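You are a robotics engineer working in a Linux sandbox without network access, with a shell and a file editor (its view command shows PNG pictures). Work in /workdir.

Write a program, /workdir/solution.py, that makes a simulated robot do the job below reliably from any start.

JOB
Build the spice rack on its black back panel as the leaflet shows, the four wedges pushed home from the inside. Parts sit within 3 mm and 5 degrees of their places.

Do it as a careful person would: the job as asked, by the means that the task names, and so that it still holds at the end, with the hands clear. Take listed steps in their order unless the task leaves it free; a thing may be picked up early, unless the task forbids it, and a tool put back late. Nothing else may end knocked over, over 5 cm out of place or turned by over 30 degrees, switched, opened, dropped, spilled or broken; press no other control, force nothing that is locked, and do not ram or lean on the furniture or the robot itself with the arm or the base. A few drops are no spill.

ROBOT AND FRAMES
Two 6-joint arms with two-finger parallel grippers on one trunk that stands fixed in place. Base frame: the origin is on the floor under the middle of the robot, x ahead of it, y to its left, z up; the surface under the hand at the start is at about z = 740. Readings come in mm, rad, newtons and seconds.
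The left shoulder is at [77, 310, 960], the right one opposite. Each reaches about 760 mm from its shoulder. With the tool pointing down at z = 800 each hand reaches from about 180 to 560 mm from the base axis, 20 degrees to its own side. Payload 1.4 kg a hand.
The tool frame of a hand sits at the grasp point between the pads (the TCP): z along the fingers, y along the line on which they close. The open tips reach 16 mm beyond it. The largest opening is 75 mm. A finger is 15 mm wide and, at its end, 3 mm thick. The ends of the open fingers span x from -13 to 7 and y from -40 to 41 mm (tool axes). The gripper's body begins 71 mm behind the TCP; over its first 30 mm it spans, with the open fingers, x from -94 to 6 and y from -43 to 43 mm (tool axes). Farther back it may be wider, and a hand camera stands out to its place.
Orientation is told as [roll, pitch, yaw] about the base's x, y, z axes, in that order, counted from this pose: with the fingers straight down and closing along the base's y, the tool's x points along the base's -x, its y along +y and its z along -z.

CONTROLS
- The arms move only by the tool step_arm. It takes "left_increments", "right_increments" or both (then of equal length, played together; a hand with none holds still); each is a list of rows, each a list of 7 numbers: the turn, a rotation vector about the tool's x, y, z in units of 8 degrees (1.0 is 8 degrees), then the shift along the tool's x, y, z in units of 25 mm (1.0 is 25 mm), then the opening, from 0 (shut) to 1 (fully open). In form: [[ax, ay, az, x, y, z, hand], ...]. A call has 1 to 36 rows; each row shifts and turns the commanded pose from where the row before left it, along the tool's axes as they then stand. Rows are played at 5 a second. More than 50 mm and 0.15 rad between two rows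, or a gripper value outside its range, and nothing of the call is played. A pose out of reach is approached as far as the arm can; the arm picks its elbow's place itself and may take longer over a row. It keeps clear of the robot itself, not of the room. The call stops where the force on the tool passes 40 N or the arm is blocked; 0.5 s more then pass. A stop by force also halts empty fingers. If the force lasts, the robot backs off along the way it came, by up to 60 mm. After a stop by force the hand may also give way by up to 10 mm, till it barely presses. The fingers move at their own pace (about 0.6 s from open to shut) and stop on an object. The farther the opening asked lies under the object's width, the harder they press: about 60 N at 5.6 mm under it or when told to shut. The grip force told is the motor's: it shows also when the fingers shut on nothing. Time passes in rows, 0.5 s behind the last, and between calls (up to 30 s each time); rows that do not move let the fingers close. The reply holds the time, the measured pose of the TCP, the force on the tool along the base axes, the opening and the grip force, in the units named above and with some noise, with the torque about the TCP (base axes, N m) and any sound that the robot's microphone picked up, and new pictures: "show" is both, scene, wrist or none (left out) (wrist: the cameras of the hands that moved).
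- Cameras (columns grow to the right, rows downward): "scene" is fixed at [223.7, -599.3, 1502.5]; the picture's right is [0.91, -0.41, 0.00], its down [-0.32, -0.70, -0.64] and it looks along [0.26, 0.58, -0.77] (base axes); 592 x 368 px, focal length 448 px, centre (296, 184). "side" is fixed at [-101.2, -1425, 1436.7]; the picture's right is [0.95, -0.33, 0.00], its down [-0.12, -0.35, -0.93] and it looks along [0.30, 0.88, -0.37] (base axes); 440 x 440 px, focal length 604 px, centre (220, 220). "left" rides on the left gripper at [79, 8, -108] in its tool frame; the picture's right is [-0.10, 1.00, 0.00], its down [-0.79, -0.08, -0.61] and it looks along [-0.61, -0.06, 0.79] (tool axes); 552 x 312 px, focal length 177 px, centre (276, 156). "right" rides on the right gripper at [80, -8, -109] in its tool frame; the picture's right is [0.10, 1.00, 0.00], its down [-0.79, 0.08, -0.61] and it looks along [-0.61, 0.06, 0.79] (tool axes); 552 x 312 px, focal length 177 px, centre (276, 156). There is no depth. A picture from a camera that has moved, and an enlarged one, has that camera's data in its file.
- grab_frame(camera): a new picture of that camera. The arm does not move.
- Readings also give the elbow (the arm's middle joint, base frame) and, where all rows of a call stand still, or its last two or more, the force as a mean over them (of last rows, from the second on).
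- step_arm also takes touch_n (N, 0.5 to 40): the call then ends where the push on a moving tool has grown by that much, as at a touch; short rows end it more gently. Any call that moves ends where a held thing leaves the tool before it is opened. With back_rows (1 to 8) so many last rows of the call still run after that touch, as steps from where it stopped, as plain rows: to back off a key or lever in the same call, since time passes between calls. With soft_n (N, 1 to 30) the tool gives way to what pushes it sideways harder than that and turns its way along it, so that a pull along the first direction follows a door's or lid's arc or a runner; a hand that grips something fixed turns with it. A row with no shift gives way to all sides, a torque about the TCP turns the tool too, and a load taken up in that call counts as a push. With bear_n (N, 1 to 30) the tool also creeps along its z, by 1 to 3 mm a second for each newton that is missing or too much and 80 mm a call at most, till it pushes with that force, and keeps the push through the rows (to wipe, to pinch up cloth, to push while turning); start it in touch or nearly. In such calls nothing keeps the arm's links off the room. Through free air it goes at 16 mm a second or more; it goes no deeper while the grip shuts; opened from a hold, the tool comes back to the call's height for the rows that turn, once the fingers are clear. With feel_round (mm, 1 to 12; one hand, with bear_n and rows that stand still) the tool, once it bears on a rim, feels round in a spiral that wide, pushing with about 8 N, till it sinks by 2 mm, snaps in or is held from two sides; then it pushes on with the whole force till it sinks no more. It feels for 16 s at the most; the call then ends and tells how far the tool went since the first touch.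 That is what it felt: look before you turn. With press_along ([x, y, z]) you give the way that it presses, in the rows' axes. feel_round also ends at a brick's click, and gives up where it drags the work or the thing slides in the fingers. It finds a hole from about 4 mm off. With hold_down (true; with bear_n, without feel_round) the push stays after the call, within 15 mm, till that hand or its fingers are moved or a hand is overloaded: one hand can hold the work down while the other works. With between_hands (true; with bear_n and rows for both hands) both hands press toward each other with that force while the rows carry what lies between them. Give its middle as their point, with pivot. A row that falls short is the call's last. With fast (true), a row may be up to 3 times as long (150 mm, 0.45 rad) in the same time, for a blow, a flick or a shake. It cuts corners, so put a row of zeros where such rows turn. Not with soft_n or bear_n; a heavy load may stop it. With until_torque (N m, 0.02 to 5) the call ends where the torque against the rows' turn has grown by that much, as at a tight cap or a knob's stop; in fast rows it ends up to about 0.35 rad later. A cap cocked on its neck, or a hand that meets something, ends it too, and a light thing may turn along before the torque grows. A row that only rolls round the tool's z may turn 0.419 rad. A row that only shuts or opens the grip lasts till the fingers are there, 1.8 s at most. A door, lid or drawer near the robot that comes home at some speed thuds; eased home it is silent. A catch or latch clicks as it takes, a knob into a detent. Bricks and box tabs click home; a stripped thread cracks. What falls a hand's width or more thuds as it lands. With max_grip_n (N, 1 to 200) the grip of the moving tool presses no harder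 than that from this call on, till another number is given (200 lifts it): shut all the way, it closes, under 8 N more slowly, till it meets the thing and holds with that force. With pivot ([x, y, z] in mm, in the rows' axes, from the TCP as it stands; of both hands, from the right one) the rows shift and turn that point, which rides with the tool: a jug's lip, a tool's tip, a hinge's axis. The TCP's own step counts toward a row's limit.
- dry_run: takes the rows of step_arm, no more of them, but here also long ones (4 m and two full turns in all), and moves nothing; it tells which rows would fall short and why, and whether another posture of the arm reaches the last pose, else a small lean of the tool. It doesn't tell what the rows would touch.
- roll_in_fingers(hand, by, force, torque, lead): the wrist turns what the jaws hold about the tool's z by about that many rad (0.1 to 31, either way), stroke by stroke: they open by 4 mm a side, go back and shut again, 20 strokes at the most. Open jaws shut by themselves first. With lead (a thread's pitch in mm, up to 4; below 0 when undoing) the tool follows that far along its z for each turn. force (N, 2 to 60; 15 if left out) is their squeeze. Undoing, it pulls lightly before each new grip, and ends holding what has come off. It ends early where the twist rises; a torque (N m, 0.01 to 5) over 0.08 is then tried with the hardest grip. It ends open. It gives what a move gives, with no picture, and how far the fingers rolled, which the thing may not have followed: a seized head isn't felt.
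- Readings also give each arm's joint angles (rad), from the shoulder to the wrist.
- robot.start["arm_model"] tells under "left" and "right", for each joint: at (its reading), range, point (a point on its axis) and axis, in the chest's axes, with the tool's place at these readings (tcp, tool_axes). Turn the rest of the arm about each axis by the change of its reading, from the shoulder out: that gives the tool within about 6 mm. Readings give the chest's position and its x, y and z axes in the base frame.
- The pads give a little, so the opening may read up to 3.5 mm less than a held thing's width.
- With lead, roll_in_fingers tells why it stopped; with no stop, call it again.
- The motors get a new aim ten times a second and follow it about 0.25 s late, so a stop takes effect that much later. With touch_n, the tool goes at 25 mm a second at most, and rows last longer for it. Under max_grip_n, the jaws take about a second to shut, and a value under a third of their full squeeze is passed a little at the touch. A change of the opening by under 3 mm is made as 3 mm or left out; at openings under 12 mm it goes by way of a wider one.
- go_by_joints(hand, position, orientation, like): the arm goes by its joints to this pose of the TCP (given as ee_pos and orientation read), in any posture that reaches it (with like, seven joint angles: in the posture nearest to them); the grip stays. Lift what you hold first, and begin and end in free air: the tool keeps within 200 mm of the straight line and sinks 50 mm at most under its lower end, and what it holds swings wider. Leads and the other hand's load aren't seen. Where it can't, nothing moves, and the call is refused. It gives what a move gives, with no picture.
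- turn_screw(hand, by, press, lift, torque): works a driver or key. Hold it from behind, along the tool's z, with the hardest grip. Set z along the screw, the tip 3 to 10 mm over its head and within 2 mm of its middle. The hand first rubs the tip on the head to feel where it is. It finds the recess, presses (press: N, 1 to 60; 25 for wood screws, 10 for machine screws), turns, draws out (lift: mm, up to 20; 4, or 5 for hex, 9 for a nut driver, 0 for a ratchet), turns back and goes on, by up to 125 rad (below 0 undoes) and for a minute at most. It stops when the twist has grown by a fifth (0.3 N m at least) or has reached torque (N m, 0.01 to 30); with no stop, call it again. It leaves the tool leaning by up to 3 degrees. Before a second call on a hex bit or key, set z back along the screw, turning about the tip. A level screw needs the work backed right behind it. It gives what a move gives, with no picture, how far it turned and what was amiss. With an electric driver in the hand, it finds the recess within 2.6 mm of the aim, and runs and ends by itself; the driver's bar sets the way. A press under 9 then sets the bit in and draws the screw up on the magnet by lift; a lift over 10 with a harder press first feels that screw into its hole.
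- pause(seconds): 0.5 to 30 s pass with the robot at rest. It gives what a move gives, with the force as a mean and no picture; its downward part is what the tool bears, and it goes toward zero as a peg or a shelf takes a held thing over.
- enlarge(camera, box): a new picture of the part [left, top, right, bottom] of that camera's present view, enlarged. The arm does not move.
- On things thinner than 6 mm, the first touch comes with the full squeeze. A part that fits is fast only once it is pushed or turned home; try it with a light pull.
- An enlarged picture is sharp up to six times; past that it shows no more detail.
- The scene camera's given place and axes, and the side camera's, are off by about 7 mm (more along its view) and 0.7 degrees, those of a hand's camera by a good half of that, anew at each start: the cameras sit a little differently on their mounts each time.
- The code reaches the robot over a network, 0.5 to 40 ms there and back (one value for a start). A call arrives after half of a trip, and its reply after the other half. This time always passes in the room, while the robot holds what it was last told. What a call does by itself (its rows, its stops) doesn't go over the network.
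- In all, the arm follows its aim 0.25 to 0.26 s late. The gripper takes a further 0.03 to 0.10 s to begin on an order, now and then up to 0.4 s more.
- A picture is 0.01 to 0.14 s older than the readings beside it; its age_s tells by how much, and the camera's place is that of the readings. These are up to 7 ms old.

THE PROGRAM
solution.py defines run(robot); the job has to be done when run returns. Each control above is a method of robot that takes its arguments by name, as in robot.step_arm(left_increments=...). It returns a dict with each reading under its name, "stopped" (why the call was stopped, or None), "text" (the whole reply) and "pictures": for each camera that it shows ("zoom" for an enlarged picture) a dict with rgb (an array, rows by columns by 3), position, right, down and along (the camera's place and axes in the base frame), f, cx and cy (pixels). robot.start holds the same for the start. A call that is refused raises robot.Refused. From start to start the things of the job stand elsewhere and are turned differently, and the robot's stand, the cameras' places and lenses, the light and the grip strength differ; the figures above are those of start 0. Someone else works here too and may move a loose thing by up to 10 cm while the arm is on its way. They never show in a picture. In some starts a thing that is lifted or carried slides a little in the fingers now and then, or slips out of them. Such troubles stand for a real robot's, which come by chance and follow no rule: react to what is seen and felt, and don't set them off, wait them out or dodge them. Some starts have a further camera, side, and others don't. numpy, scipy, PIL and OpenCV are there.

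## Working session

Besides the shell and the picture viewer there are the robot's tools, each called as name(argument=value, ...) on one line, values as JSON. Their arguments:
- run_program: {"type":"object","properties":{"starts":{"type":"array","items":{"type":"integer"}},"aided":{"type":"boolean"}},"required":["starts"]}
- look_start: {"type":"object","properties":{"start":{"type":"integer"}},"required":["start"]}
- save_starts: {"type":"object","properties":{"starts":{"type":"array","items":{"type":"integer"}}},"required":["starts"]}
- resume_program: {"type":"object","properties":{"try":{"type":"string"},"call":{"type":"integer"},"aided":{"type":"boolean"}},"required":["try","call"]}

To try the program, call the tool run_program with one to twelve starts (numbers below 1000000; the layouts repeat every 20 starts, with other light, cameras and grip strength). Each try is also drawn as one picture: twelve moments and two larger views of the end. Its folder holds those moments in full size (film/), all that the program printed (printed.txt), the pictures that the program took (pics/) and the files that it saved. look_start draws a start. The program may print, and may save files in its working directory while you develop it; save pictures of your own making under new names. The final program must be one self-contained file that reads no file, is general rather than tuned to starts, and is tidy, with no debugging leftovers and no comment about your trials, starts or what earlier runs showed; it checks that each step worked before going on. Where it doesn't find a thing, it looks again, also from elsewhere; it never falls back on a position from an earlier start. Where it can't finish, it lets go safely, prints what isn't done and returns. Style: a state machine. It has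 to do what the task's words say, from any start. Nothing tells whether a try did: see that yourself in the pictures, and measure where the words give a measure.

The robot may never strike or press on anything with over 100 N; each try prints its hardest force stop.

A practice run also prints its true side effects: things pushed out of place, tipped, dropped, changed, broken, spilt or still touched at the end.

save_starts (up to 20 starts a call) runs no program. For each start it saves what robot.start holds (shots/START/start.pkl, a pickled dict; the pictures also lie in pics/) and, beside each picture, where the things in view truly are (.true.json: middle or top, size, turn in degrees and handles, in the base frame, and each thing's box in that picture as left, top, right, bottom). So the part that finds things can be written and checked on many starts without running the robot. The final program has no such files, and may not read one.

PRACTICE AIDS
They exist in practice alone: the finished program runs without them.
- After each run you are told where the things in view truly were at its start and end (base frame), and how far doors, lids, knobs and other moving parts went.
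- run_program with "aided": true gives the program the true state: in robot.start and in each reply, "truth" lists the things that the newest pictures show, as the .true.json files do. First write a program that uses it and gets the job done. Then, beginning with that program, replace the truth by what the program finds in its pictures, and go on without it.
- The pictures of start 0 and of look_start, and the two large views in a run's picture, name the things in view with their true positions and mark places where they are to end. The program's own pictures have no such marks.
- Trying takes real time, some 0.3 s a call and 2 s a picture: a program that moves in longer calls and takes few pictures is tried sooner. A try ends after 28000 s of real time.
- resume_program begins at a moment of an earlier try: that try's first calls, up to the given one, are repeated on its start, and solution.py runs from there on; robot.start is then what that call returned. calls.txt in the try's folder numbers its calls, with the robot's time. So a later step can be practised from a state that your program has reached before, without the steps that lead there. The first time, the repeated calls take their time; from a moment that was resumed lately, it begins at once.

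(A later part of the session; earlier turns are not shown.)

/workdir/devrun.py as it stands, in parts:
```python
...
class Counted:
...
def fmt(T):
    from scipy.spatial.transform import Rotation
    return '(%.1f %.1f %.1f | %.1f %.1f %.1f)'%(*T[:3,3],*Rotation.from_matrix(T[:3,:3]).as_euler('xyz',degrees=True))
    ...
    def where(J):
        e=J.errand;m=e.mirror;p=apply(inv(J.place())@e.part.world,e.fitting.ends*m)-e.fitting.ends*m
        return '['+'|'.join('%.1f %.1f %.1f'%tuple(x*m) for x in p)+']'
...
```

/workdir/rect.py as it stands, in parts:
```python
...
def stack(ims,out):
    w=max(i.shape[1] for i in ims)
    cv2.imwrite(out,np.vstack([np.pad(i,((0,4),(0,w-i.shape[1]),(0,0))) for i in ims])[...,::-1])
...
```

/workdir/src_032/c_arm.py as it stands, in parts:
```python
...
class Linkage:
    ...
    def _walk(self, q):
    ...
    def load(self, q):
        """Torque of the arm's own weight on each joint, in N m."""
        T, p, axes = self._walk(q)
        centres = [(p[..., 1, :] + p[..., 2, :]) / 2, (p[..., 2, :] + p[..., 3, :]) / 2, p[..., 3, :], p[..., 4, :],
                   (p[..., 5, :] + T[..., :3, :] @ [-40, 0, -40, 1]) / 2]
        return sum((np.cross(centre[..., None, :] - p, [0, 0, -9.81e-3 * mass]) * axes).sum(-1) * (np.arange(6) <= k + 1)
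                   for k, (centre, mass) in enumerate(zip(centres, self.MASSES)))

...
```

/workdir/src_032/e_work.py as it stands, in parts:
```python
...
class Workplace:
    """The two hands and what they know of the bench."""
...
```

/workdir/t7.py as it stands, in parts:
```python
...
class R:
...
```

```bash
cd /workdir; for f in whole.py devrun.py build.py t7.py t11.py relook.py ed.py show.py; do echo "=== $f"; cat $f; done
```

```text
=== whole.py
import sys;sys.path.insert(0,'/workdir')
from devrun import *
def run(robot): whole(robot)
=== devrun.py
import sys,os,re,pickle,json,time
sys.path.insert(0,'/workdir')
from dev import *
import dev
M=load('abcdefg')
def start_no(): return int(re.search(r'start(\d+)',os.getcwd()).group(1))
LIMIT=[2200,55];T0=time.time()
class Budget(BaseException): pass
class Counted:
    def __init__(s,robot,n=0): s._r=robot;s.n=n;s.start=robot.start;s.Refused=robot.Refused;s.last=robot.start
    def __getattr__(s,k):
        if k.startswith('__'): raise AttributeError(k)
        f=getattr(s._r,k)
        def g(**a):
            if s.n>LIMIT[0] or time.time()-T0>LIMIT[1]*60: print('END BUDGET');raise Budget()
            r=f(**a);s.n+=1;s.last=r
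            for line in r.get('text','').split('\n'):
                if re.search('reach|short|sound|thud|click|left the|slip|stopped',line): print(' TEXT c%d'%s.n,line[:200].replace('out of reach, approached as far as the arm can',''))
            return r
        return g
BOARDS={k:v for k,v in M.__dict__.items() if isinstance(v,M.Board)}
def pickler(f,robot):
    class P(pickle.Pickler):
        def persistent_id(s,o):
            if o is robot: return 'robot'
            if isinstance(o,M.Board): return next(k for k,v in BOARDS.items() if v is o)
    return P(f)
def restore(f,robot=None):
    class U(pickle.Unpickler):
        def persistent_load(s,k): return robot if k=='robot' else BOARDS[k]
    return U(f).load()
def fmt(T):
    from scipy.spatial.transform import Rotation
    return '(%.1f %.1f %.1f | %.1f %.1f %.1f)'%(*T[:3,3],*Rotation.from_matrix(T[:3,:3]).as_euler('xyz',degrees=True))
def name(t): return next((k for k,v in BOARDS.items() if v is t.board),'?').lower()
LOOKS=[0];QUIET=[False];NOTE=['']
def hook(robot):
    ab=M.Belief.absorb;st=M.Fit.step;un=M.Fit.undo;stu=M.Workplace.study;enl=M.Hand.enlarged;PICS=[];FITS=[];LAST=[None]
    def step(s,views,*a,**k):
        s.views=views
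        if s not in FITS: FITS.append(s)
        return st(s,views,*a,**k)
    def absorb(s,fit): LAST[0]=(fit,fit.drift().reshape(-1,6));ab(s,fit)
    def enlarged(h,box): p=enl(h,box);PICS.append(p);return p
    def study(W,shots,targets,close_ups=(),slips=None):
        if QUIET[0] is True: FITS.clear();return stu(W,shots,targets,close_ups,slips)
        import io
        PICS.clear();FITS.clear();LAST[0]=None;buf=io.BytesIO();pickler(buf,robot).dump((W,shots,targets,slips,[c() for c in close_ups]))
        seen=stu(W,shots,targets,close_ups,slips);LOOKS[0]+=1
        fit,d=LAST[0] or (FITS[-1],np.zeros((len(FITS[-1].nodes),6)))
        main=[t for t in (slips or targets[:1]) if t.board is not BACK or len(targets)==1][:1] or targets[:1];f=seen.get(main[0],0)
        big=' '.join('%s %.1f/%.1f'%(name(n) if n.board else 'f',np.linalg.norm(x[:3]),np.degrees(np.linalg.norm(x[3:]))) for n,x in zip(fit.nodes,d) if np.linalg.norm(x[:3])>2.5 or np.linalg.norm(x[3:])>.025)
        rival=' rival%+.0f'%(FITS[1].score-FITS[0].score) if len(FITS)>1 and len(FITS[1].targets)==len(FITS[0].targets) and FITS[1].score-FITS[0].score>8 else ''
        drop=' '.join('-'+name(t) for t in targets if t not in fit.targets or LAST[0] is None)
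        NOTE[0]=' L%d(%.2f%s%s%s)'%(LOOKS[0],f,rival,' '+big if big else '',' '+drop if drop else '')
        if not QUIET[0]: print(NOTE[0],end='')
        os.makedirs('L',exist_ok=True)
        if f<.7 or rival or big: pickle.dump((buf.getvalue(),list(PICS)),open(f'L/{LOOKS[0]}.pkl','wb'))
        ims=[draw(M,v,fit.things,fit.targets) for v in fit.views];grid(ims,2 if len(ims)>1 else 1,f'L/{LOOKS[0]}.jpg')
        return seen
    M.Belief.absorb=absorb;M.Fit.step=step;M.Workplace.study=study;M.Hand.enlarged=enlarged
def seed_truth(W,s,mm=3,deg=2):
    rng=np.random.default_rng(s)
    for n in truth_nodes(M,start_truth(s)):
        W.add(n.board,n.local@M.shift(*rng.normal(0,mm,2))@M.rot('z',rng.normal(0,deg)*(n.board in(M.WEDGE,M.RAIL,M.BACK))),M.on_bench(mm*1.5,deg*1.5))
globals().update({k:v for k,v in M.__dict__.items() if not k.startswith('__')})
def seed_fixtures(W,s):
    for t in list(W.things):
        if t.board in(SIDE,SHELF,DIVIDER): W.add_holder(t)
    xh=[t for t in W.things if t.board is SIDE][0].world[0,3]
    lf=[t for t in start_truth(s) if t['name']=='leaflet']
    c,yaw=(lf[0]['centre'],lf[0]['yaw']) if lf else ((xh+284,-20),-93)
    W.add(LEAFLET,shift(c[0],c[1],740)@rot('z',yaw)@shift(y=-97)@rot('x',-27)@shift(z=148.5))
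    b=W.bench;b.bare=(b.cells[...,0]>xh-265)&(b.cells[...,0]<xh+200)&(b.cells[...,1]>-440)&(b.cells[...,1]<390)
STATES=('survey','recover','choose','draw_back_near','pick_up','put_down','line_up','feel_bed','insert','back_off','release','take_hold_again','inspect','set_aside','finish')
def gname(e): 
    g=e.grasp;T=g.tool;return '%s %s u%.0f turn%.0f tilt%.0f'%(e.hand.name,name(e.part),(T@[1,0,16,1])[0],yaw_of(T@DOWN),-np.degrees(np.arcsin(T[2,0])))+(' slew%d'%g.slew if g.slew else '')
def trace(robot):
    def wrap_(n):
        f=getattr(Job,n)
        def g(self):
            t=time.time();c=robot.n
            if n!='choose': print(('\n ' if n not in('line_up','put_down','feel_bed') else ' ')+n+('%d'%self.errand.stage if n=='insert' else '')+f' c{c}',end='')
            QUIET[0]=n=='survey'
            try: r=f(self)
            finally:
                QUIET[0]=False
                if n=='survey': print(' %.0fs'%(time.time()-t),compare(self.work,start_no()) if self.surveys==1 else ' '.join('%s(%.0f %.0f %.0f|%.0f)'%(name(p),*p.world[:3,3],yaw_of(p.world)) for p in self.work.all(*KIT) if p.parent is None),end='')
            e=self.errand
            if n=='choose': print(f'\nchoose {time.time()-t:.0f}s',*((gname(e),'cost %.1f'%e.cost,'from (%.0f %.0f|%.0f)'%(*e.part.world[:2,3],yaw_of(e.part.world)),'SLOT' if e.slot else 'to','(%.0f %.0f|%.0f)'%(*e.target[:2,3],yaw_of(e.target))) if e else ()),end='')
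            if n=='line_up': print(' eyes',len(self.work.eyes),'mirror',e.mirror.min(),end='')
            if n=='feel_bed': print(' trim %.1f'%e.trim[2,3],end='')
            return r
        g.__name__=n;setattr(Job,n,g)
    for n in STATES: wrap_(n)
    pu=Job.push;ho=Job.home_in;car=Workplace.carry;la=Job.look_at_joint;td=Workplace.touch_down;ih=Slot.is_home;cs=Job.check_seats;CUR=[None];N=[0]
    def where(J):
        e=J.errand;m=e.mirror;p=apply(inv(J.place())@e.part.world,e.fitting.ends*m)-e.fitting.ends*m
        return '['+'|'.join('%.1f %.1f %.1f'%tuple(x*m) for x in p)+']'
    def push(J,strokes):
        print(' push',end='');CUR[0]=J
        try: r=pu(J,strokes)
        finally: CUR[0]=None
        print(where(J)+' Fz%.0f ->%d'%(J.errand.hand.force[2],r),end='');return r
    def home_in(J,stage):
        N[0]=0;QUIET[0]=2
        try: ho(J,stage)
        finally: QUIET[0]=False
        print(' home*%d'%N[0]+NOTE[0]+where(J)+' Fz%.0f'%J.errand.hand.force[2],end='')
    def carry(W,h,*a,**k):
        car(W,h,*a,**k);N[0]+=1
        if CUR[0]=='td': print(' td(%.1f %.0fN)'%(h.pose[2,3]-(a[-1]@inv(h.held.local))[2,3],h.force[2]),end='')
        elif CUR[0]: print(where(CUR[0]),end='')
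    def touch_down(W,*a):
        CUR[0]='td'
        try: td(W,*a)
        finally: CUR[0]=None
    def check_seats(J,slots,points):
        look=Workplace.look;offs=[]
        def lk(W,*a,**k):
            r=look(W,*a,**k);offs.extend('%.1f'%np.linalg.norm(FITTINGS[s.board].misses(1,s.place,s.part.local),axis=1).max()+('' if s.part in r else '?') for s in slots);return r
        Workplace.look=lk
        try: return cs(J,slots,points)
        finally: Workplace.look=look;print(' off',*offs,end='')
    Job.push=push;Job.home_in=home_in;Workplace.carry=carry;Workplace.touch_down=touch_down;Job.check_seats=check_seats
def compare(W,s):
    out=[]
    for t in truth_nodes(M,start_truth(s)):
        c=[x for x in W.things if x.board is t.board];x=min(c,key=lambda x:np.linalg.norm((x.world-t.world)[:3,3]),default=None)
        if x is None: out.append(name(t)+' NONE');continue
        a=wrap(yaw_of(x.world)-yaw_of(t.world));a=wrap(2*a)/2 if t.board in(RAIL,SHELF,DIVIDER) else a
        out.append('%s %.1f/%.1f'%(name(t)[:2],np.linalg.norm((x.world-t.world)[:3,3]),a))
    return ' '.join(out)
def whole(robot,tweak=None):
    out=sys.stdout;sys.stdout=log=open('log.txt','w',buffering=1);t=time.time()
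    try:
        robot=Counted(robot);hook(robot);trace(robot);J=Job(robot)
        if tweak: tweak(J)
        J.run();print('END c%d'%robot.n,len(J.plan.mounted()),'mounted; real %.0f min cpu %.0f s'%((time.time()-t)/60,time.process_time()))
    except Budget: pass
    finally:
        sys.stdout=out;log.close()
        L=open('log.txt').read();print('back_offs',L.count('back_off'),'again',L.count('take_hold_again'),'|',' | '.join(x[:90] for x in re.findall('(?:Setback|END|Not done).*',L))[-700:])
=== build.py
import glob
text=''.join(open(f).read() for f in sorted(glob.glob('/workdir/src/*_*.py')))
head='''"""Builds the spice rack: sides, shelves, divider, rails and wedges go onto the back panel in the leaflet's order."""
'''
open('/workdir/final.py','w').write(head+text+'''

def run(robot):
    Job(robot).run()
''')
=== t7.py
from devrun import *
class R:
    Refused=Exception
    def __init__(s,n): s.start=pickle.load(open(f'/workdir/shots/{n%20}/start.pkl','rb'))
def setup(s,y=-28,x=415,yaw=-90):
    J=Job(R(s));W=J.work;seed_truth(W,s,0,0);seed_fixtures(W,s);W.back=W.all(BACK)[0];W.back.local=shift(x,y,746)@rot('z',yaw)
    for sl in J.plan.slots:
        if sl.board is not WEDGE:
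            p=J.plan.loose(sl.board)[0];p.local,p.parent=sl.places[0],W.back;sl.part=p;sl.place=p.local
    return J,W
if __name__=='__main__':
  for s,y in((11,-80),(18,-80),(1,-80),(0,-28),(0,30)):
    J,W=setup(s,y)
    print(s,'slots',[(np.round((W.back.world@pl)[:2,3]).tolist(),np.round(c.min(1),1).tolist()) for sl,pl,c in J.plan.placing_costs(J.plan.open_slots(),W.back.world,W.obstacles())])
    print('  take',[(np.round(p.world[:2,3]).tolist(),np.round(J.plan.taking_costs(p,W.obstacles(p)).min(1),1).tolist()) for p in J.plan.loose(WEDGE)],'leaflet',fmt(W.all(LEAFLET)[0].world))
=== t11.py
from t7 import *
W=Workplace(R(0));H={h.name:h for h in W.hands};D=[]
for s in range(4):
    for n,T,q,txt in pickle.load(open(f'runs/033_start{s}/dry.pkl','rb')):
        if 'every row' in txt: D.append((n,T,q,0,0))
        elif re.search(r'fall short: row 11 \(row 11: the arm would meet the robot',txt): D.append((n,T,q,1,float(re.search(r'short by ([\d.]+)',txt).group(1))))
        elif 'other arm' not in txt: print(txt[:150]) if len(D)%20==0 else 0
print(len(D),sum(d[3] for d in D))
pickle.dump(D,open('v/D.pkl','wb'))
# where each solid's nearest corner is at the stop
import collections
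im=np.full((900,1500,3),255,'u1')
for n,T,q,hit,short in D:
    S=T.copy();S[0,3]+=short
    for k,(pts,col) in enumerate(((apply(S,[(87,0,-121)]),(255,0,0)),(apply(S,[(-90,-40,-70),(-90,40,-70),(0,-40,-70),(0,40,-70),(-90,-40,-100),(-90,40,-100)]),(0,160,0)),(apply(S,[(-44,0,-240),(-44,0,-166)]),(0,0,255)))):
        p=pts[pts[:,0].argmin()]
        cv2.circle(im,(int(p[0]*1.6)+500*k,int((1250-p[2])*1.6)),3 if hit else 1,col if hit else (150,150,150),-1)
for k in range(3):
    for x in range(0,300,50): cv2.line(im,(int(x*1.6)+500*k,0),(int(x*1.6)+500*k,900),(220,220,220));cv2.putText(im,str(x),(int(x*1.6)+500*k,12),0,.4,(0,0,0))
for z in range(750,1250,50): cv2.line(im,(0,int((1250-z)*1.6)),(1500,int((1250-z)*1.6)),(220,220,220));cv2.putText(im,str(z),(0,int((1250-z)*1.6)),0,.4,(0,0,0))
Image.fromarray(im).save('v/z.png')
=== relook.py
from devrun import *
import io
def load_look(f):
    buf,pics=pickle.load(open(f,'rb'));W,shots,targets,slips,cl=restore(io.BytesIO(buf))
    pics=list(pics);M.Hand.enlarged=lambda h,box:pics.pop(0)
    return W,shots,targets,[lambda c=c:c for c in cl],slips
=== ed.py
def sub(f,a,b,n=1):
    f='/workdir/src/'+[x for x in __import__('os').listdir('/workdir/src') if x.startswith(f+'_')][0] if len(f)==1 else f
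    s=open(f).read();assert s.count(a)==n,(f,a,s.count(a));open(f,'w').write(s.replace(a,b))
def between(f,a,b,new):
    """replace from the start of a up to (not including) b"""
    f='/workdir/src/'+[x for x in __import__('os').listdir('/workdir/src') if x.startswith(f+'_')][0] if len(f)==1 else f
    s=open(f).read();assert s.count(a)==1,(f,a,s.count(a));i=s.index(a);j=s.index(b,i+1) if b else len(s);open(f,'w').write(s[:i]+new+s[j:])
=== show.py
from dev import *
d=glob.glob(f'/workdir/runs/{sys.argv[1]}*')[0];ims=[];raw='-r' in sys.argv;k=2 if '-2' in sys.argv else 1
for n in [a for a in sys.argv[2:] if a[0]!='-']:
    im=np.array(Image.open(f'{d}/L/{n}.jpg'));t=[im[y:y+312,x:x+552][::-1,::-1].copy() for y in range(0,im.shape[0],312) for x in range(0,im.shape[1],552)]
    t=[cv2.resize(x,None,fx=k,fy=k,interpolation=cv2.INTER_CUBIC) for x in t if x.any()];cv2.putText(t[0],n,(3,14),0,.5,(255,255,0),1);ims+=t
grid(ims,3 if k==1 else 2)
```

```bash
cd /workdir; cat mock.py; cat dev.py | head -80; ls runs | tail -20; df -h /workdir | tail -1
```

```text
"""Kinematic stand-in for catching Python errors; pictures are blank."""
from devrun import *
from lib0 import R2ori
class Mock:
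    class Refused(Exception): pass
    def __init__(s,n):
        s.start=pickle.load(open(f'/workdir/shots/{n%20}/start.pkl','rb'));s.r=dict(s.start);s.L={};s.C={};s.mt={};s.t=0;s.widths=lambda h:0
        for h in('left','right'):
            s.L[h]=M.Linkage(s.start['arm_model'][h],M.shift(0,0,960));s.C[h]=s.L[h].tool.copy();s.mt[h]=M.inv(s.C[h])@camT(s.start['pictures'][h])
    def step_arm(s,show=None,left_increments=None,right_increments=None,**k):
        for h,rows in(('left',left_increments),('right',right_increments)):
            if not rows: continue
            assert len(rows)<=36
            for r in rows:
                r=np.array(r);assert 0<=r[6]<=1 and np.linalg.norm(r[3:6])<=2 and np.linalg.norm(r[:3])*np.radians(8)<=.15,r
                s.C[h]=s.C[h]@M.from_vector(np.r_[r[3:6]*25,np.radians(r[:3]*8)])
            q,ok=s.L[h].solve(s.C[h][None])
            if not ok[0] or s.L[h].margin(q[0])<-.1: print('MOCK out of reach',h,fmt(s.C[h]),q)
            s.t+=.2*len(rows)+.5
            s.r.update({h+'_ee_pos':list(s.C[h][:3,3]),h+'_orientation':list(R2ori(s.C[h][:3,:3])),h+'_joint angles':list(np.insert(q[0],2,0)),h+'_width':max(r[6]*75,s.widths(h)),'text':'','stopped':None,'time_s':s.t})
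        return dict(s.r)
    def pause(s,seconds): return dict(s.r)
    def grab_frame(s,camera):
        p=dict(s.start['pictures'][camera])
        if camera in s.C:
            T=s.C[camera]@s.mt[camera];p.update(position=T[:3,3],right=T[:3,0],down=T[:3,1],along=T[:3,2])
        return {'pictures':{camera:p}}
    def enlarge(s,camera,box): return {'pictures':{'zoom':s.grab_frame(camera)['pictures'][camera]}}
if __name__=='__main__':
    import io
    def study(W,shots,targets,close_ups=(),slips=None):
        for s in shots: v=s.view();[v.box_round(c()) for c in close_ups]
        return {t:.9 for t in targets}
    M.Workplace.study=study;M.Workplace.find_mount=lambda W,h:True
    M.Workplace.touch_down=lambda W,h,T:W.carry(h,T)
    rf=M.Hand._reading_for;M.Hand._reading_for=lambda h,t,p=None:rf(h,t)
    def survey(J):
        W=J.work;J.surveys+=1
        if J.surveys==1: seed_truth(W,n,0,0);seed_fixtures(W,n);W.back=W.all(BACK)[0]
        return J.choose
    Job.survey=survey;wa=M.Workplace.watch;out=[]
    def watch(W,*a):
        r=wa(W,*a);out.append('' if len(r)==2 else 'NOWATCH');return r
    M.Workplace.watch=watch;ch=Job.choose
    def choose(J):
        r=ch(J);e=J.errand
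        if e: out.append('%s%s%s%.0f'%(e.hand.name[0].upper(),name(e.part)[:2],'' if e.slot else '>(%d,%d,%d)'%(*e.target[:2,3],yaw_of(e.target)),e.cost)+('t%.0f'%-np.degrees(np.arcsin(e.grasp.tool[2,0])))+('s%d'%e.grasp.slew if e.grasp.slew else ''))
        return r
    Job.choose=choose
    for n in map(int,sys.argv[1:]):
        m=Mock(n);J=Job(m);J.MOST_SETBACKS=1;t=time.time();out.clear()
        m.widths=lambda h:(lambda g:g.width if g else 0)(J.hands[h=='right'].grasp)
        J.run();print(n,'%.0fs'%(time.time()-t),' '.join(filter(None,out)),flush=True)
import numpy as np,cv2,pickle,json,glob,os,sys,time
from PIL import Image
def draw(M,view,things,targets=None,scale=1,gamma=.8,spacing=3,label=None):
    im=(255*(view.rgb/255.)**gamma).astype('u1')
    if True:
        im=im.copy();im[cv2.morphologyEx(view.hidden,cv2.MORPH_GRADIENT,np.ones((2,2),'u1'))>0]=(0,160,0)
    im=cv2.resize(im,None,fx=scale,fy=scale,interpolation=cv2.INTER_CUBIC)
    for t in (targets or things):
        pts,px,n,m,e=M.edge_points(view,t,things,spacing*2)
        for p in (px+.5)*scale-.5:
            cv2.circle(im,(int(p[0]*16),int(p[1]*16)),12 if scale>1 else 8,(255,0,0),-1,cv2.LINE_AA,4)
    if label: cv2.putText(im,label,(3,12),0,.42,(255,255,0),1,cv2.LINE_AA)
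    return im
def grid(ims,cols,out='/workdir/v/z.png'):
    h=max(i.shape[0] for i in ims);w=max(i.shape[1] for i in ims)
    W=np.zeros((h*((len(ims)+cols-1)//cols),w*cols,3),'u1')
    for j,i in enumerate(ims): W[(j//cols)*h:(j//cols)*h+i.shape[0],(j%cols)*w:(j%cols)*w+i.shape[1]]=i
    Image.fromarray(W).save(out,quality=90)
def load(parts):
    import types
    M=types.ModuleType('M');sys.modules['M']=M
    for p in parts:
        f=glob.glob(f'/workdir/src/{p}_*.py')[0]
        exec(compile(open(f).read(),f,'exec'),M.__dict__)
    return M
def camT(p):
    from scipy.spatial.transform import Rotation
    T=np.eye(4);T[:3,:3]=Rotation.from_matrix(np.c_[p['right'],p['down'],p['along']]).as_matrix();T[:3,3]=p['position'];return T
def truth_nodes(M,truth):
    B={'spice rack back':M.BACK,'birch side panel':M.SIDE,'white shelf strip':M.SHELF,'oak guard rail':M.RAIL,'walnut wedge':M.WEDGE,'black divider':M.DIVIDER}
    out=[]
    for t in truth:
        if t['name'] in B:
            c=np.array(t['centre'],float)
            if t['name']=='oak guard rail' and c[2]<750:c[2]=744.5
            n=M.Node(M.shift(*c)@M.rot('z',t['yaw']),None,B[t['name']]);n.name=t['name'];out.append(n)
    return out
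def start_truth(s):
    th={}
    for f in sorted(glob.glob(f'/workdir/shots/{s%20}/pics/*.true.json')):
        for t in json.load(open(f))['things']: th[(t['name'],tuple(t['centre']))]=t
    return list(th.values())
np.set_printoptions(precision=2,suppress=True,linewidth=200)
031_start42
031_start44
031_start45
031_start50
032_start60
032_start61
032_start62
032_start63
032_start64
032_start65
032_start66
032_start67
032_start68
032_start69
032_start70
032_start71
033_start0
033_start1
033_start2
033_start3
/dev/vda        252G  6.7G   75G   9% /
```

```bash
cd /workdir; python3 build.py; cp final.py solution.py; cat exp3.py; python3 -c "
from PIL import Image
import glob
fs=sorted(glob.glob('shots/*/pics/*side.png'))[:4];print(fs)
W=Image.new('RGB',(1760,880))
for i,f in enumerate(fs[:2]): W.paste(Image.open(f).resize((880,880),Image.BICUBIC),(880*i,0))
W.save('v/z.png')"
```

```text
import sys;sys.path.insert(0,'/workdir')
from devrun import *
def run(robot):
    W=Workplace(robot);rng=np.random.default_rng(start_no());out=[];t0=time.time()
    while len(out)<500 and time.time()-t0<420:
        h=W.hands[len(out)%2]
        T=shift(rng.uniform(170,340),h.side*rng.uniform(-260,480),rng.choice([rng.uniform(755,830),rng.uniform(755,1000)]))@rot('z',rng.uniform(-180,180))@rot('y',-rng.uniform(-20,44))@DOWN
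        S=shift(400,h.side*abs(T[1,3])*0+T[1,3],900)@pose(R=T[:3,:3]);A=T.copy();A[0,3]+=120
        q,ok=h.linkage.solve(np.array([T,A]))
        if not ok.all() or h.linkage.margin(q).min()<.08: continue
        route=h.q+np.linspace(0,1,9)[1:,None]*(raised(q[1],.6)-h.q)
        poses=list(h.linkage.forward(np.vstack([route,raised(q[1],.3),q[1]])))+[T]
        rows=[];a=h.read
        for P in poses:
            s=to_vector(inv(a)@P);rows.append([*np.degrees(s[3:])/8,*s[:3]/25,.4]);a=P
        try: r=robot.dry_run(**{h.name+'_increments':np.round(rows,5).tolist()})
        except robot.Refused as e: print(e);continue
        out.append((h.name,T,q[0],r['text']))
    pickle.dump(out,open('dry.pkl','wb'))
    for o in out[:6]: print(fmt(o[1]),o[3][:300])
['shots/0/pics/000_side.png', 'shots/1/pics/000_side.png', 'shots/10/pics/000_side.png', 'shots/11/pics/000_side.png']
```

View /workdir/v/z.png

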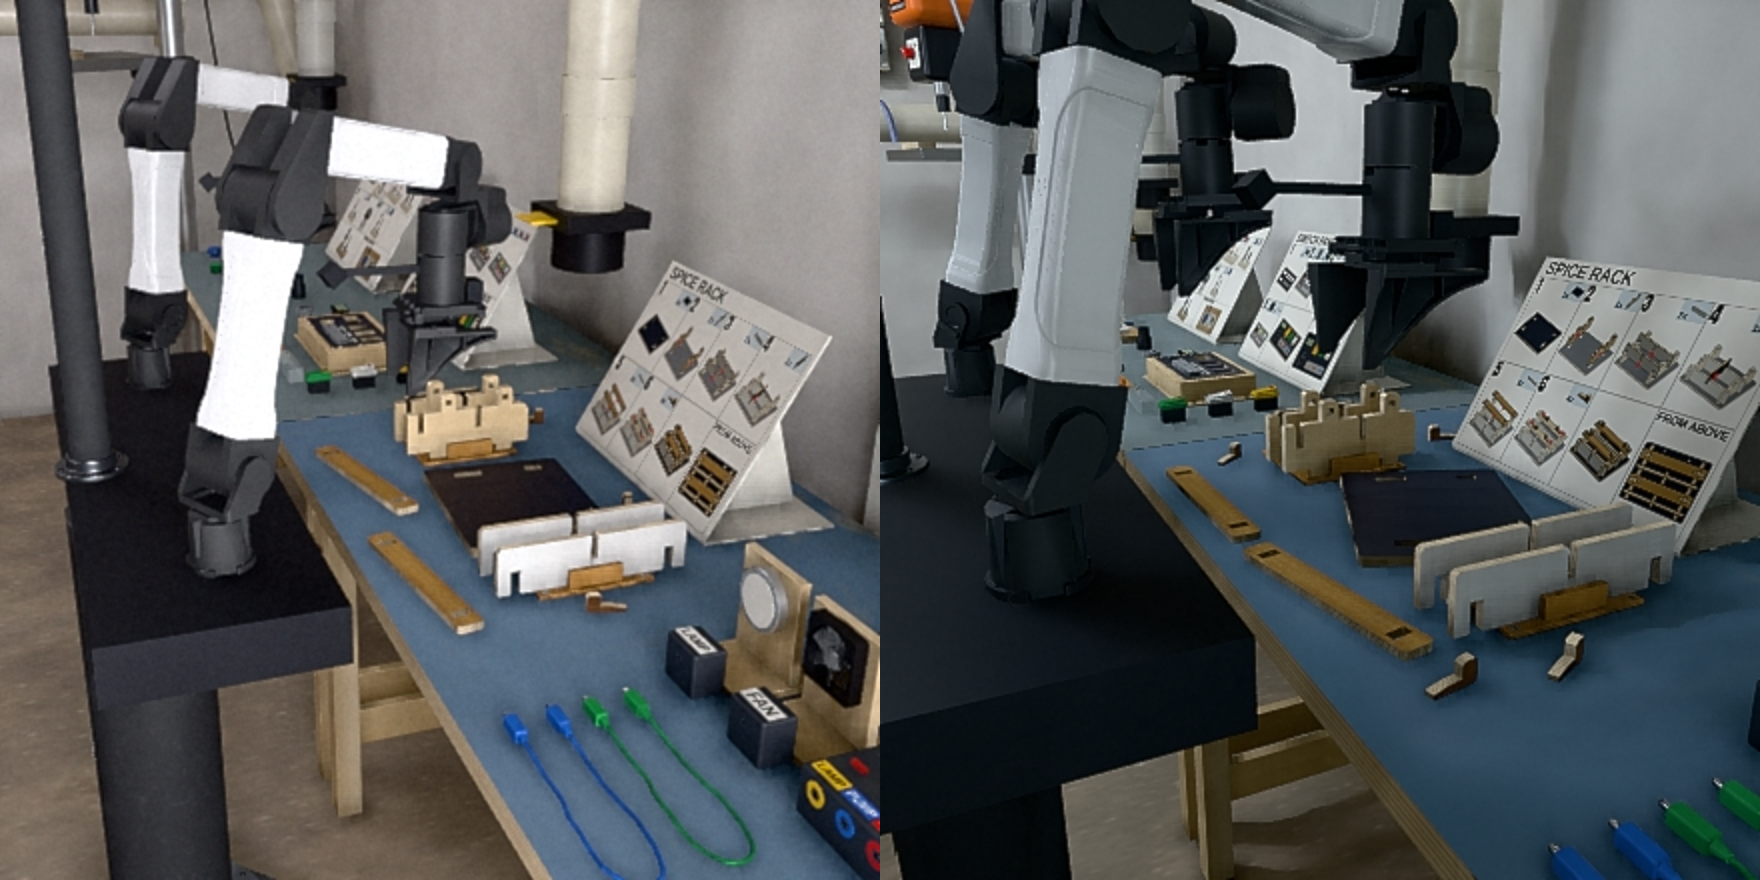

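```bash
cd /workdir; export OMP_NUM_THREADS=1 OPENBLAS_NUM_THREADS=1; cat > t12.py <<'E'
from t7 import *
from scipy.optimize import minimize
W=Workplace(R(0));H={h.name:h for h in W.hands};D=pickle.load(open('v/D.pkl','rb'))
L=H['left'].linkage;print(L.points,L.at,L.range)
hit=np.array([d[3] for d in D]);T=np.array([d[1] for d in D]);short=np.array([d[4] for d in D])
J=np.array([H[d[0]].linkage._walk(d[2])[1] for d in D])
HP=np.array([(87,0,-121),(45,0,-121),(-15,-25,-80),(-15,25,-80),(-75,-25,-80),(-75,25,-80),(-42,0,-130),(-42,0,-190),(-10,0,-10)],float)
HR=np.array([20,15,25,25,25,25,45,55,25.])
def seg(p,a,b):
    s=np.clip(((p-a[:,None])*(b-a)[:,None]).sum(-1)/((b-a)**2).sum(-1)[:,None],0,1)
    return np.linalg.norm(p-a[:,None]-s[...,None]*(b-a)[:,None],axis=-1)
P=HP@T[:,:3,:3].swapaxes(1,2)+T[:,None,:3,3]
def parts(v):
    X0,Z0,rb,ru=v
    d=np.stack([P[...,0]-X0,P[...,2]-Z0],-1);box=np.linalg.norm(d.clip(0),axis=-1)+d.max(-1).clip(None,0)
    col=np.sqrt((P[...,0]-77)**2+(np.abs(P[...,1])-310)**2+(P[...,2]-990).clip(0)**2)-rb
    up=seg(P,J[:,1],J[:,2])-ru
    return np.stack([box-HR,col-HR,up-HR],1)
def cost(v):
    c=parts(v).min((1,2));return np.log1p(np.exp(np.where(hit,c,-c)/4)).sum()
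r=minimize(cost,[170,860,50,50],method='Nelder-Mead');print(r.x,r.fun)
c=parts(r.x);m=c.min((1,2))
for t in(-10,-5,0,5,10,15,20,30): print(t,'missed',((m>t)&(hit==1)).sum(),'false',((m<=t)&(hit==0)).sum())
for k in np.flatnonzero((m>8)&(hit==1)): print(D[k][0],fmt(T[k]),'short %.0f'%short[k],c[k].min(1).round(),c[k].argmin(1),D[k][2])
print()
for k in np.flatnonzero((m<-8)&(hit==0)): print(D[k][0],fmt(T[k]),c[k].min(1).round(),c[k].argmin(1))
E
python3 t12.py | head -100
```

```text
[[  60.06  299.99  918.9 ]
 [  77.36  310.08  959.8 ]
 [  98.16  322.28 1222.7 ]
 [ 315.49  449.54 1237.2 ]
 [ 349.69  469.53 1163.3 ]
 [ 315.49  449.94 1128.  ]] [-0.53  0.09  1.66  1.39  1.58 -0.52] [[-2.58  3.02]
 [-1.54  2.06]
 [ 0.39  3.05]
 [-1.54  1.54]
 [ 0.03  3.11]
 [-2.06  2.06]]
[174.07 858.43  40.    44.06] 315.72263646811484
-10 missed 142 false 24
-5 missed 89 false 37
0 missed 64 false 64
5 missed 29 false 96
10 missed 12 false 139
15 missed 1 false 183
20 missed 0 false 233
30 missed 0 false 335
right (180.9 -296.8 921.8 | 180.0 33.8 99.6) short 8 [53. 20. 16.] [8 2 2] [ 0.48 -0.51  2.45  1.4   2.13  1.95]
left (248.7 246.4 781.6 | 180.0 14.8 59.4) short 6 [ 8. 90. 77.] [4 7 7] [ 0.28  0.08  2.62  0.51  1.32 -1.84]
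right (205.1 -26.6 846.4 | -180.0 19.3 -110.5) short 5 [  8. 129. 107.] [8 0 0] [ 1.08  0.14  2.22  0.44  1.53 -0.13]
right (221.6 -101.5 800.8 | -180.0 9.7 -112.6) short 7 [ 9. 92. 84.] [3 0 0] [ 0.9   0.21  2.36  0.41  1.53 -0.27]
right (206.6 -250.2 815.6 | 180.0 -16.6 113.5) short 7 [13. 58. 68.] [8 2 7] [-0.18  0.04  2.62  0.65  1.33  0.96]
left (210.2 97.1 804.6 | 180.0 39.6 49.7) short 4 [ 10. 145. 120.] [8 7 7] [ 0.64  0.22  2.41  0.57  0.88 -1.65]
right (175.7 -279.4 913.9 | 180.0 23.2 95.4) short 12 [44. 17. 14.] [8 4 2] [ 0.38 -0.56  2.47  1.35  1.96  1.88]
left (211.6 90.5 820.9 | 180.0 14.7 67.4) short 12 [ 10. 152. 128.] [8 0 7] [ 0.94  0.12  2.36  0.53  1.35 -1.01]
right (185.8 -278.6 883.8 | 180.0 13.2 124.0) short 6 [16. 23. 15.] [8 2 2] [ 0.13 -0.58  2.6   1.02  1.78  1.1 ]
right (213.8 -323.0 829.9 | 180.0 5.0 62.8) short 12 [11. 39. 40.] [8 4 6] [-0.33 -0.31  2.7   0.76  1.66  1.71]
right (224.1 -320.5 811.1 | 180.0 30.1 93.1) short 4 [13. 57. 50.] [2 2 7] [ 0.15 -0.14  2.7   0.65  2.09  1.69]
left (178.2 329.4 940.1 | 180.0 36.0 121.9) short 10 [71. 10. 20.] [8 2 2] [-0.77 -0.57  2.42  1.44  0.96 -1.83]
right (208.1 -269.4 816.3 | -180.0 4.1 -95.4) short 13 [10. 54. 50.] [8 3 7] [ 0.39 -0.21  2.7   0.61  1.51 -1.08]
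right (210.8 -57.5 840.7 | 180.0 -14.7 -81.2) short 12 [ 10. 185. 128.] [8 0 0] [ 1.17  0.52  1.81  1.03  1.71 -0.54]
left (207.8 221.7 814.9 | -180.0 -3.5 109.4) short 11 [12. 45. 44.] [8 0 0] [ 0.66  0.03  2.53  0.63  1.6  -0.57]
left (207.9 358.9 820.8 | 180.0 5.2 101.1) short 12 [11. 45. 47.] [8 7 7] [-0.2  -0.25  2.71  0.69  1.48 -1.58]
left (206.1 301.3 826.1 | 180.0 19.7 99.4) short 15 [ 8. 34. 36.] [8 7 6] [-0.11 -0.34  2.73  0.74  1.23 -1.51]
left (205.9 166.8 828.1 | 180.0 6.6 -120.6) short 9 [11. 94. 81.] [8 5 7] [ 0.62 -0.11  2.56  0.7   1.69  1.65]
right (170.1 -348.0 941.9 | -180.0 -13.5 -93.3) short 10 [66. 10. 20.] [8 3 3] [ 0.28 -0.59  2.45  1.36  1.79 -1.22]
left (230.3 215.8 831.8 | 180.0 31.0 172.2) short 18 [12. 18. 26.] [0 0 0] [ 0.57 -0.5   2.85  0.29  1.79  0.37]
right (206.1 -236.6 822.9 | -180.0 9.2 -125.7) short 10 [12.  9. 16.] [8 0 0] [ 0.46 -0.23  2.68  0.55  1.5  -0.48]

left (310.0 403.6 798.7 | -180.0 32.9 -155.2) [-10.  53.  84.] [0 0 7]
left (250.5 284.2 791.7 | 180.0 33.5 125.4) [-24.  42.  37.] [0 7 7]
left (292.8 401.0 815.5 | 180.0 38.5 147.2) [-22. 104.  98.] [0 7 7]
left (299.1 131.6 755.8 | -180.0 33.7 -145.6) [-10. 178. 144.] [0 7 7]
right (317.5 -425.8 795.3 | -180.0 43.9 -170.9) [-21.  98.  91.] [0 7 7]
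left (299.2 410.7 834.3 | 180.0 42.5 156.0) [-14.  99.  96.] [0 7 7]
left (229.4 457.8 785.5 | 180.0 20.9 177.9) [-11.  95.  91.] [0 0 7]
left (293.8 471.1 806.4 | 180.0 40.6 145.9) [-20. 160. 140.] [0 7 7]
right (264.0 88.6 791.0 | -180.0 31.6 -125.9) [-11. 196. 195.] [0 5 7]
left (257.0 443.3 765.8 | 180.0 33.0 152.4) [-58. 109. 100.] [0 7 7]
right (305.1 -43.9 769.6 | -180.0 29.8 -155.1) [-12. 174. 160.] [0 0 7]
left (282.5 322.2 763.5 | -180.0 9.8 -179.6) [-10.  40.  70.] [0 0 0]
left (275.3 460.6 779.7 | -180.0 21.0 -136.8) [-9. 66. 95.] [0 0 0]
left (180.5 459.3 820.4 | 180.0 -16.5 -70.7) [-23.  98.  91.] [8 0 0]
right (257.5 -199.1 772.7 | -180.0 27.7 -125.8) [-15.  43.  59.] [0 0 7]
left (179.0 462.7 801.1 | 180.0 4.7 -136.5) [-13.  32.  35.] [8 0 0]
left (270.8 431.0 772.8 | 180.0 -19.1 -39.3) [-19. 123. 111.] [5 7 7]
right (308.5 -271.6 773.0 | -180.0 29.2 -160.0) [-12.  45.  76.] [0 0 7]
left (235.5 440.1 760.3 | 180.0 9.6 141.2) [-13. 112. 103.] [0 7 7]
left (253.1 362.9 771.0 | 180.0 24.9 122.2) [-10.  82.  77.] [0 7 7]
right (180.6 -328.6 759.8 | -180.0 -13.3 -176.3) [-6. -8. 18.] [8 0 0]
left (277.6 476.0 781.5 | 180.0 29.9 164.0) [-35. 137. 124.] [0 7 7]
right (327.1 -263.8 794.0 | -180.0 42.8 178.3) [-13.  56.  54.] [0 0 7]
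right (321.3 -181.4 758.0 | -180.0 42.7 178.7) [-19. 101.  86.] [0 7 7]
right (260.2 -447.5 782.4 | -180.0 21.8 -178.7) [-16.  92. 102.] [0 0 7]
left (231.7 365.3 793.2 | -180.0 19.6 -150.4) [ -0. -12.  30.] [0 0 0]
right (173.8 -80.5 824.5 | 180.0 -3.1 173.9) [-15. 167. 135.] [8 2 7]
right (179.7 -474.5 860.4 | 180.0 21.8 98.8) [-9. 33. 33.] [8 0 0]
```

```bash
cd /workdir; for s in 61 67 68 71; do echo "=== $s"; grep -n -E "^choose|survey|Setback|END" runs/032_start$s/log.txt | cut -c1-330 | awk 'NR<=2 || /wedge|survey|END/' | head -32; done
```

```text
=== 61
2: survey c4 118s ba 0.8/-0.1 si 0.9/-0.2 sh 0.7/-0.0 ra 1.3/0.2 we 1.4/-0.4 we 2.5/-0.7 si 0.9/-0.2 sh 0.7/-0.0 ra 1.3/0.3 we 1.7/-1.5 we 1.2/0.5 di 1.3/-0.3
3:choose 29s left rail u30 turn180 tilt16 cost 5.2 from (321 -204|101) to (532 288|180)
50: survey c621 65s back(388 -85 746|-91) rail(594 -395 745|15) wedge(374 225 751|-143) wedge(342 -376 751|-169) wedge(439 -392 751|-156) wedge(697 181 751|-16)
56: survey c700 78s back(388 -85 746|-91) rail(586 -376 745|30) wedge(374 225 751|-143) wedge(343 -376 751|-169) wedge(440 -392 751|-154) wedge(697 182 751|-16)
64: survey c771 63s back(388 -85 746|-91) wedge(374 226 751|-143) wedge(342 -376 751|-169) wedge(439 -392 751|-155) wedge(696 182 751|-15) rail(577 -135 745|82)
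69: survey c811 67s back(388 -85 746|-91) wedge(374 226 751|-143) wedge(343 -376 751|-168) wedge(440 -392 751|-154) wedge(696 182 751|-16) rail(577 -134 745|82)
76:choose 2s right wedge u-18 turn180 tilt8 cost 1.2 from (343 -376|-168) SLOT (101 -32|0)
81:choose 2s right wedge u-18 turn180 tilt8 cost 1.4 from (440 -392|-154) SLOT (101 58|0)
90:choose 1s left wedge u-18 turn180 tilt8 cost 1.4 from (374 226|-143) SLOT (-101 -32|180)
94: release c1146 L142(0.93 -rail) off 0.7Setback: no wedge is in sight and in reach
97: survey c1151 35s back(389 -90 746|-93) wedge(696 181 751|-16)
98:choose 2s left wedge u-18 turn0 tilt38 cost 12.9 from (696 181|-16) to (360 200|60)
100:choose 1s left wedge u-18 turn180 tilt16 cost 6.0 from (361 201|60) SLOT (-101 58|180)
108:END c1269 11 mounted; real 41 min cpu 340 s
=== 67
2: survey c4 170s ba 0.9/-0.0 si 1.1/-0.2 sh 0.4/-0.1 ra 1.2/-0.4 we 1.4/1.2 we 1.4/-0.4 si 1.0/-0.2 sh 0.3/-0.1 ra 1.2/-0.1 we 1.8/0.1 we 1.2/0.5 di 1.4/-0.2
3:choose 13s right rail u-30 turn0 tilt8 cost 5.0 from (325 -38|67) to (320 -332|-90)
57:choose 7s left wedge u-18 turn180 tilt8 cost 1.4 from (540 367|-155) SLOT (-101 -32|180)
62:choose 8s left wedge u-18 turn0 tilt8 cost 4.5 from (368 252|-80) to (284 -64|-90)
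64:choose 2s right wedge u-18 turn180 tilt8 cost 1.3 from (284 -64|-90) SLOT (101 -32|0)
69:choose 7s right wedge u-18 turn0 tilt8 cost 4.7 from (474 -365|4) to (300 -280|90)
71:choose 1s right wedge u-18 turn180 tilt8 cost 1.7 from (300 -280|90) SLOT (101 58|0)
75: release c983 L132(0.98) off 0.4Setback: no wedge is in sight and in reach
78: survey c988 46s back(422 -34 746|-91) wedge(511 -423 751|-64)Setback: no wedge is in sight and in reach
81: survey c1023 53s back(422 -34 746|-91) wedge(511 -424 751|-64)Setback: no wedge is in sight and in reach
84: survey c1059 39s back(422 -34 746|-91) wedge(511 -423 751|-64)Setback: no wedge is in sight and in reach
87: survey c1091 40s back(423 -34 746|-91) wedge(512 -423 751|-64)Setback: no wedge is in sight and in reach
90: survey c1124 42s back(422 -34 746|-91) wedge(511 -423 751|-63)Setback: no wedge is in sight and in reach
93: survey c1158 37s back(422 -34 746|-91) wedge(511 -423 751|-64)Setback: no wedge is in sight and in reach
96: survey c1189 37s back(423 -34 746|-91) wedge(511 -424 751|-64)Setback: no wedge is in sight and in reach
99: survey c1225 37s back(422 -34 746|-91) wedge(511 -423 751|-64)Setback: no wedge is in sight and in reach
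102: survey c1260 33s back(422 -34 746|-91) wedge(511 -423 751|-64)Setback: no wedge is in sight and in reach
105: survey c1295 32s back(423 -34 746|-91) wedge(511 -423 751|-63)Setback: no wedge is in sight and in reach
108: survey c1328 35s back(422 -34 746|-91) wedge(512 -423 751|-64)Setback: no wedge is in sight and in reach
111: survey c1361 39s back(423 -34 746|-91) wedge(511 -423 751|-64)Setback: no wedge is in sight and in reach
114:END c1401 10 mounted; real 41 min cpu 363 s
=== 68
2: survey c4 132s ba 1.1/0.5 si 0.7/0.1 sh 1.2/0.3 ra 0.4/-0.1 we 0.2/0.3 we 1.3/-0.1 si 0.3/0.0 sh 1.4/0.3 ra 2.1/0.4 we 2.1/0.9 we 2.4/-0.1 di 0.7/-0.0
3:choose 19s right rail u-30 turn0 tilt32 cost 6.3 from (362 146|92) to (352 244|60)
10: survey c89 101s back(520 -19 746|-86) rail(353 243 744|60) shelf(501 -270 776|0) shelf(501 -214 776|0) side(499 211 795|0) side(499 156 795|0) divider(499 265 776|0) wedge(297 280 751|-126) wedge(504 -361 751|-11) wedge(484 -426 751|143) wedge(655 348 751|94) rail(300 -185 744|93)
55:choose 7s left wedge u-18 turn180 tilt8 cost 1.4 from (297 280|-126) SLOT (-101 -32|180)
60:choose 15s right wedge u-18 turn0 tilt8 cost 4.4 from (504 -360|-11) to (308 -408|60)
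62:choose 2s right wedge u-18 turn180 tilt8 cost 1.3 from (308 -408|61) SLOT (101 -32|0)
67:choose 8s right wedge u-18 turn180 tilt38 cost 6.8 from (484 -425|143) to (440 -368|120)
69:choose 2s right wedge u-18 turn180 tilt8 cost 1.6 from (441 -369|119) SLOT (101 58|0)
73: release c914 L118(1.00 back 2.6/0.4) off 0.7Setback: no wedge is in sight and in reach
76: survey c919 43s back(413 -35 746|-91) wedge(656 348 751|94)
77:choose 9s left wedge u0 turn-90 tilt32 cost 11.6 from (656 348|94) to (360 200|120)
78: pick_up c958 L119(0.97) L120(0.98)Setback: a wedge is not where it was
81: survey c975 44s back(413 -35 746|-91) wedge(666 362 751|97)Setback: no wedge is in sight and in reach
84: survey c1009 50s back(413 -35 746|-91) wedge(666 360 751|95)
85:choose 0s right wedge u-18 turn180 tilt8 cost 0.9 from (378 -133|-91) SLOT (101 -32|0)
88: release c1065 L125(1.00 -shelf) off 0.4Setback: no wedge is in sight and in reach
91: survey c1070 41s back(413 -34 746|-91) wedge(666 361 751|95)Setback: no wedge is in sight and in reach
94: survey c1107 43s back(413 -35 746|-91) wedge(666 361 751|94)
98: release c1160 L130(0.94 -back) off 1.2Setback: no wedge is in sight and in reach
101: survey c1166 39s back(413 -35 746|-91) wedge(666 360 751|95)
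102:choose 4s left wedge u-15 turn180 tilt16 cost 12.1 from (666 360|95) to (360 156|-150)
103: pick_up c1204 L131(0.90) L132(0.88) put_down c1219 L133(0.97 wedge 2.4/1.9) td(0.2 2N) td(3.3 11N) L134(0.95)Setback: no wedge is in sight and in reach
106: survey c1231 33s back(413 -35 746|-91) wedge(362 157 751|-149)
110: release c1285 L139(0.89 -back) off 1.1Setback: no wedge is in sight and in reach
113: survey c1291 35s back(414 -35 746|-91) wedge(362 157 751|-149)
114:choose 1s left wedge u-18 turn180 tilt16 cost 3.2 from (362 157|-149) SLOT (-101 58|180)
122:END c1396 11 mounted; real 42 min cpu 395 s
=== 71
2: survey c7 155s ba 3.0/-0.0 si 1.5/0.1 sh 2.1/0.1 ra 1.9/0.0 we 1.4/0.7 we 2.3/0.3 si 1.5/0.1 sh 2.1/0.1 ra 2.9/0.1 we 2.1/0.4 we 2.8/-0.6 di 1.7/-0.1
3:choose 18s left rail u30 turn180 tilt16 cost 5.2 from (319 41|101) to (624 284|180)
49:choose 9s right wedge u-18 turn180 tilt8 cost 1.2 from (463 -393|119) SLOT (101 -32|0)
54:choose 5s left wedge u-18 turn180 tilt0 cost 1.9 from (338 267|65) SLOT (-101 -32|180)
59:choose 14s left wedge u-18 turn0 tilt8 cost 4.6 from (444 275|47) to (320 120|-30)
61:choose 1s right wedge u-18 turn180 tilt8 cost 1.6 from (319 120|-30) SLOT (101 58|0)
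65: release c759 L109(0.94 -side -shelf) off 0.5Setback: no wedge is in sight and in reach
68: survey c764 66s back(386 -83 746|-90) wedge(584 -406 751|100)
69:choose 10s right wedge u-18 turn180 tilt24 cost 6.8 from (584 -406|100) to (320 108|-150)
71:choose 1s left wedge u-18 turn180 tilt16 cost 2.9 from (322 107|-151) SLOT (-101 58|180)
79:END c884 11 mounted; real 31 min cpu 228 s
```

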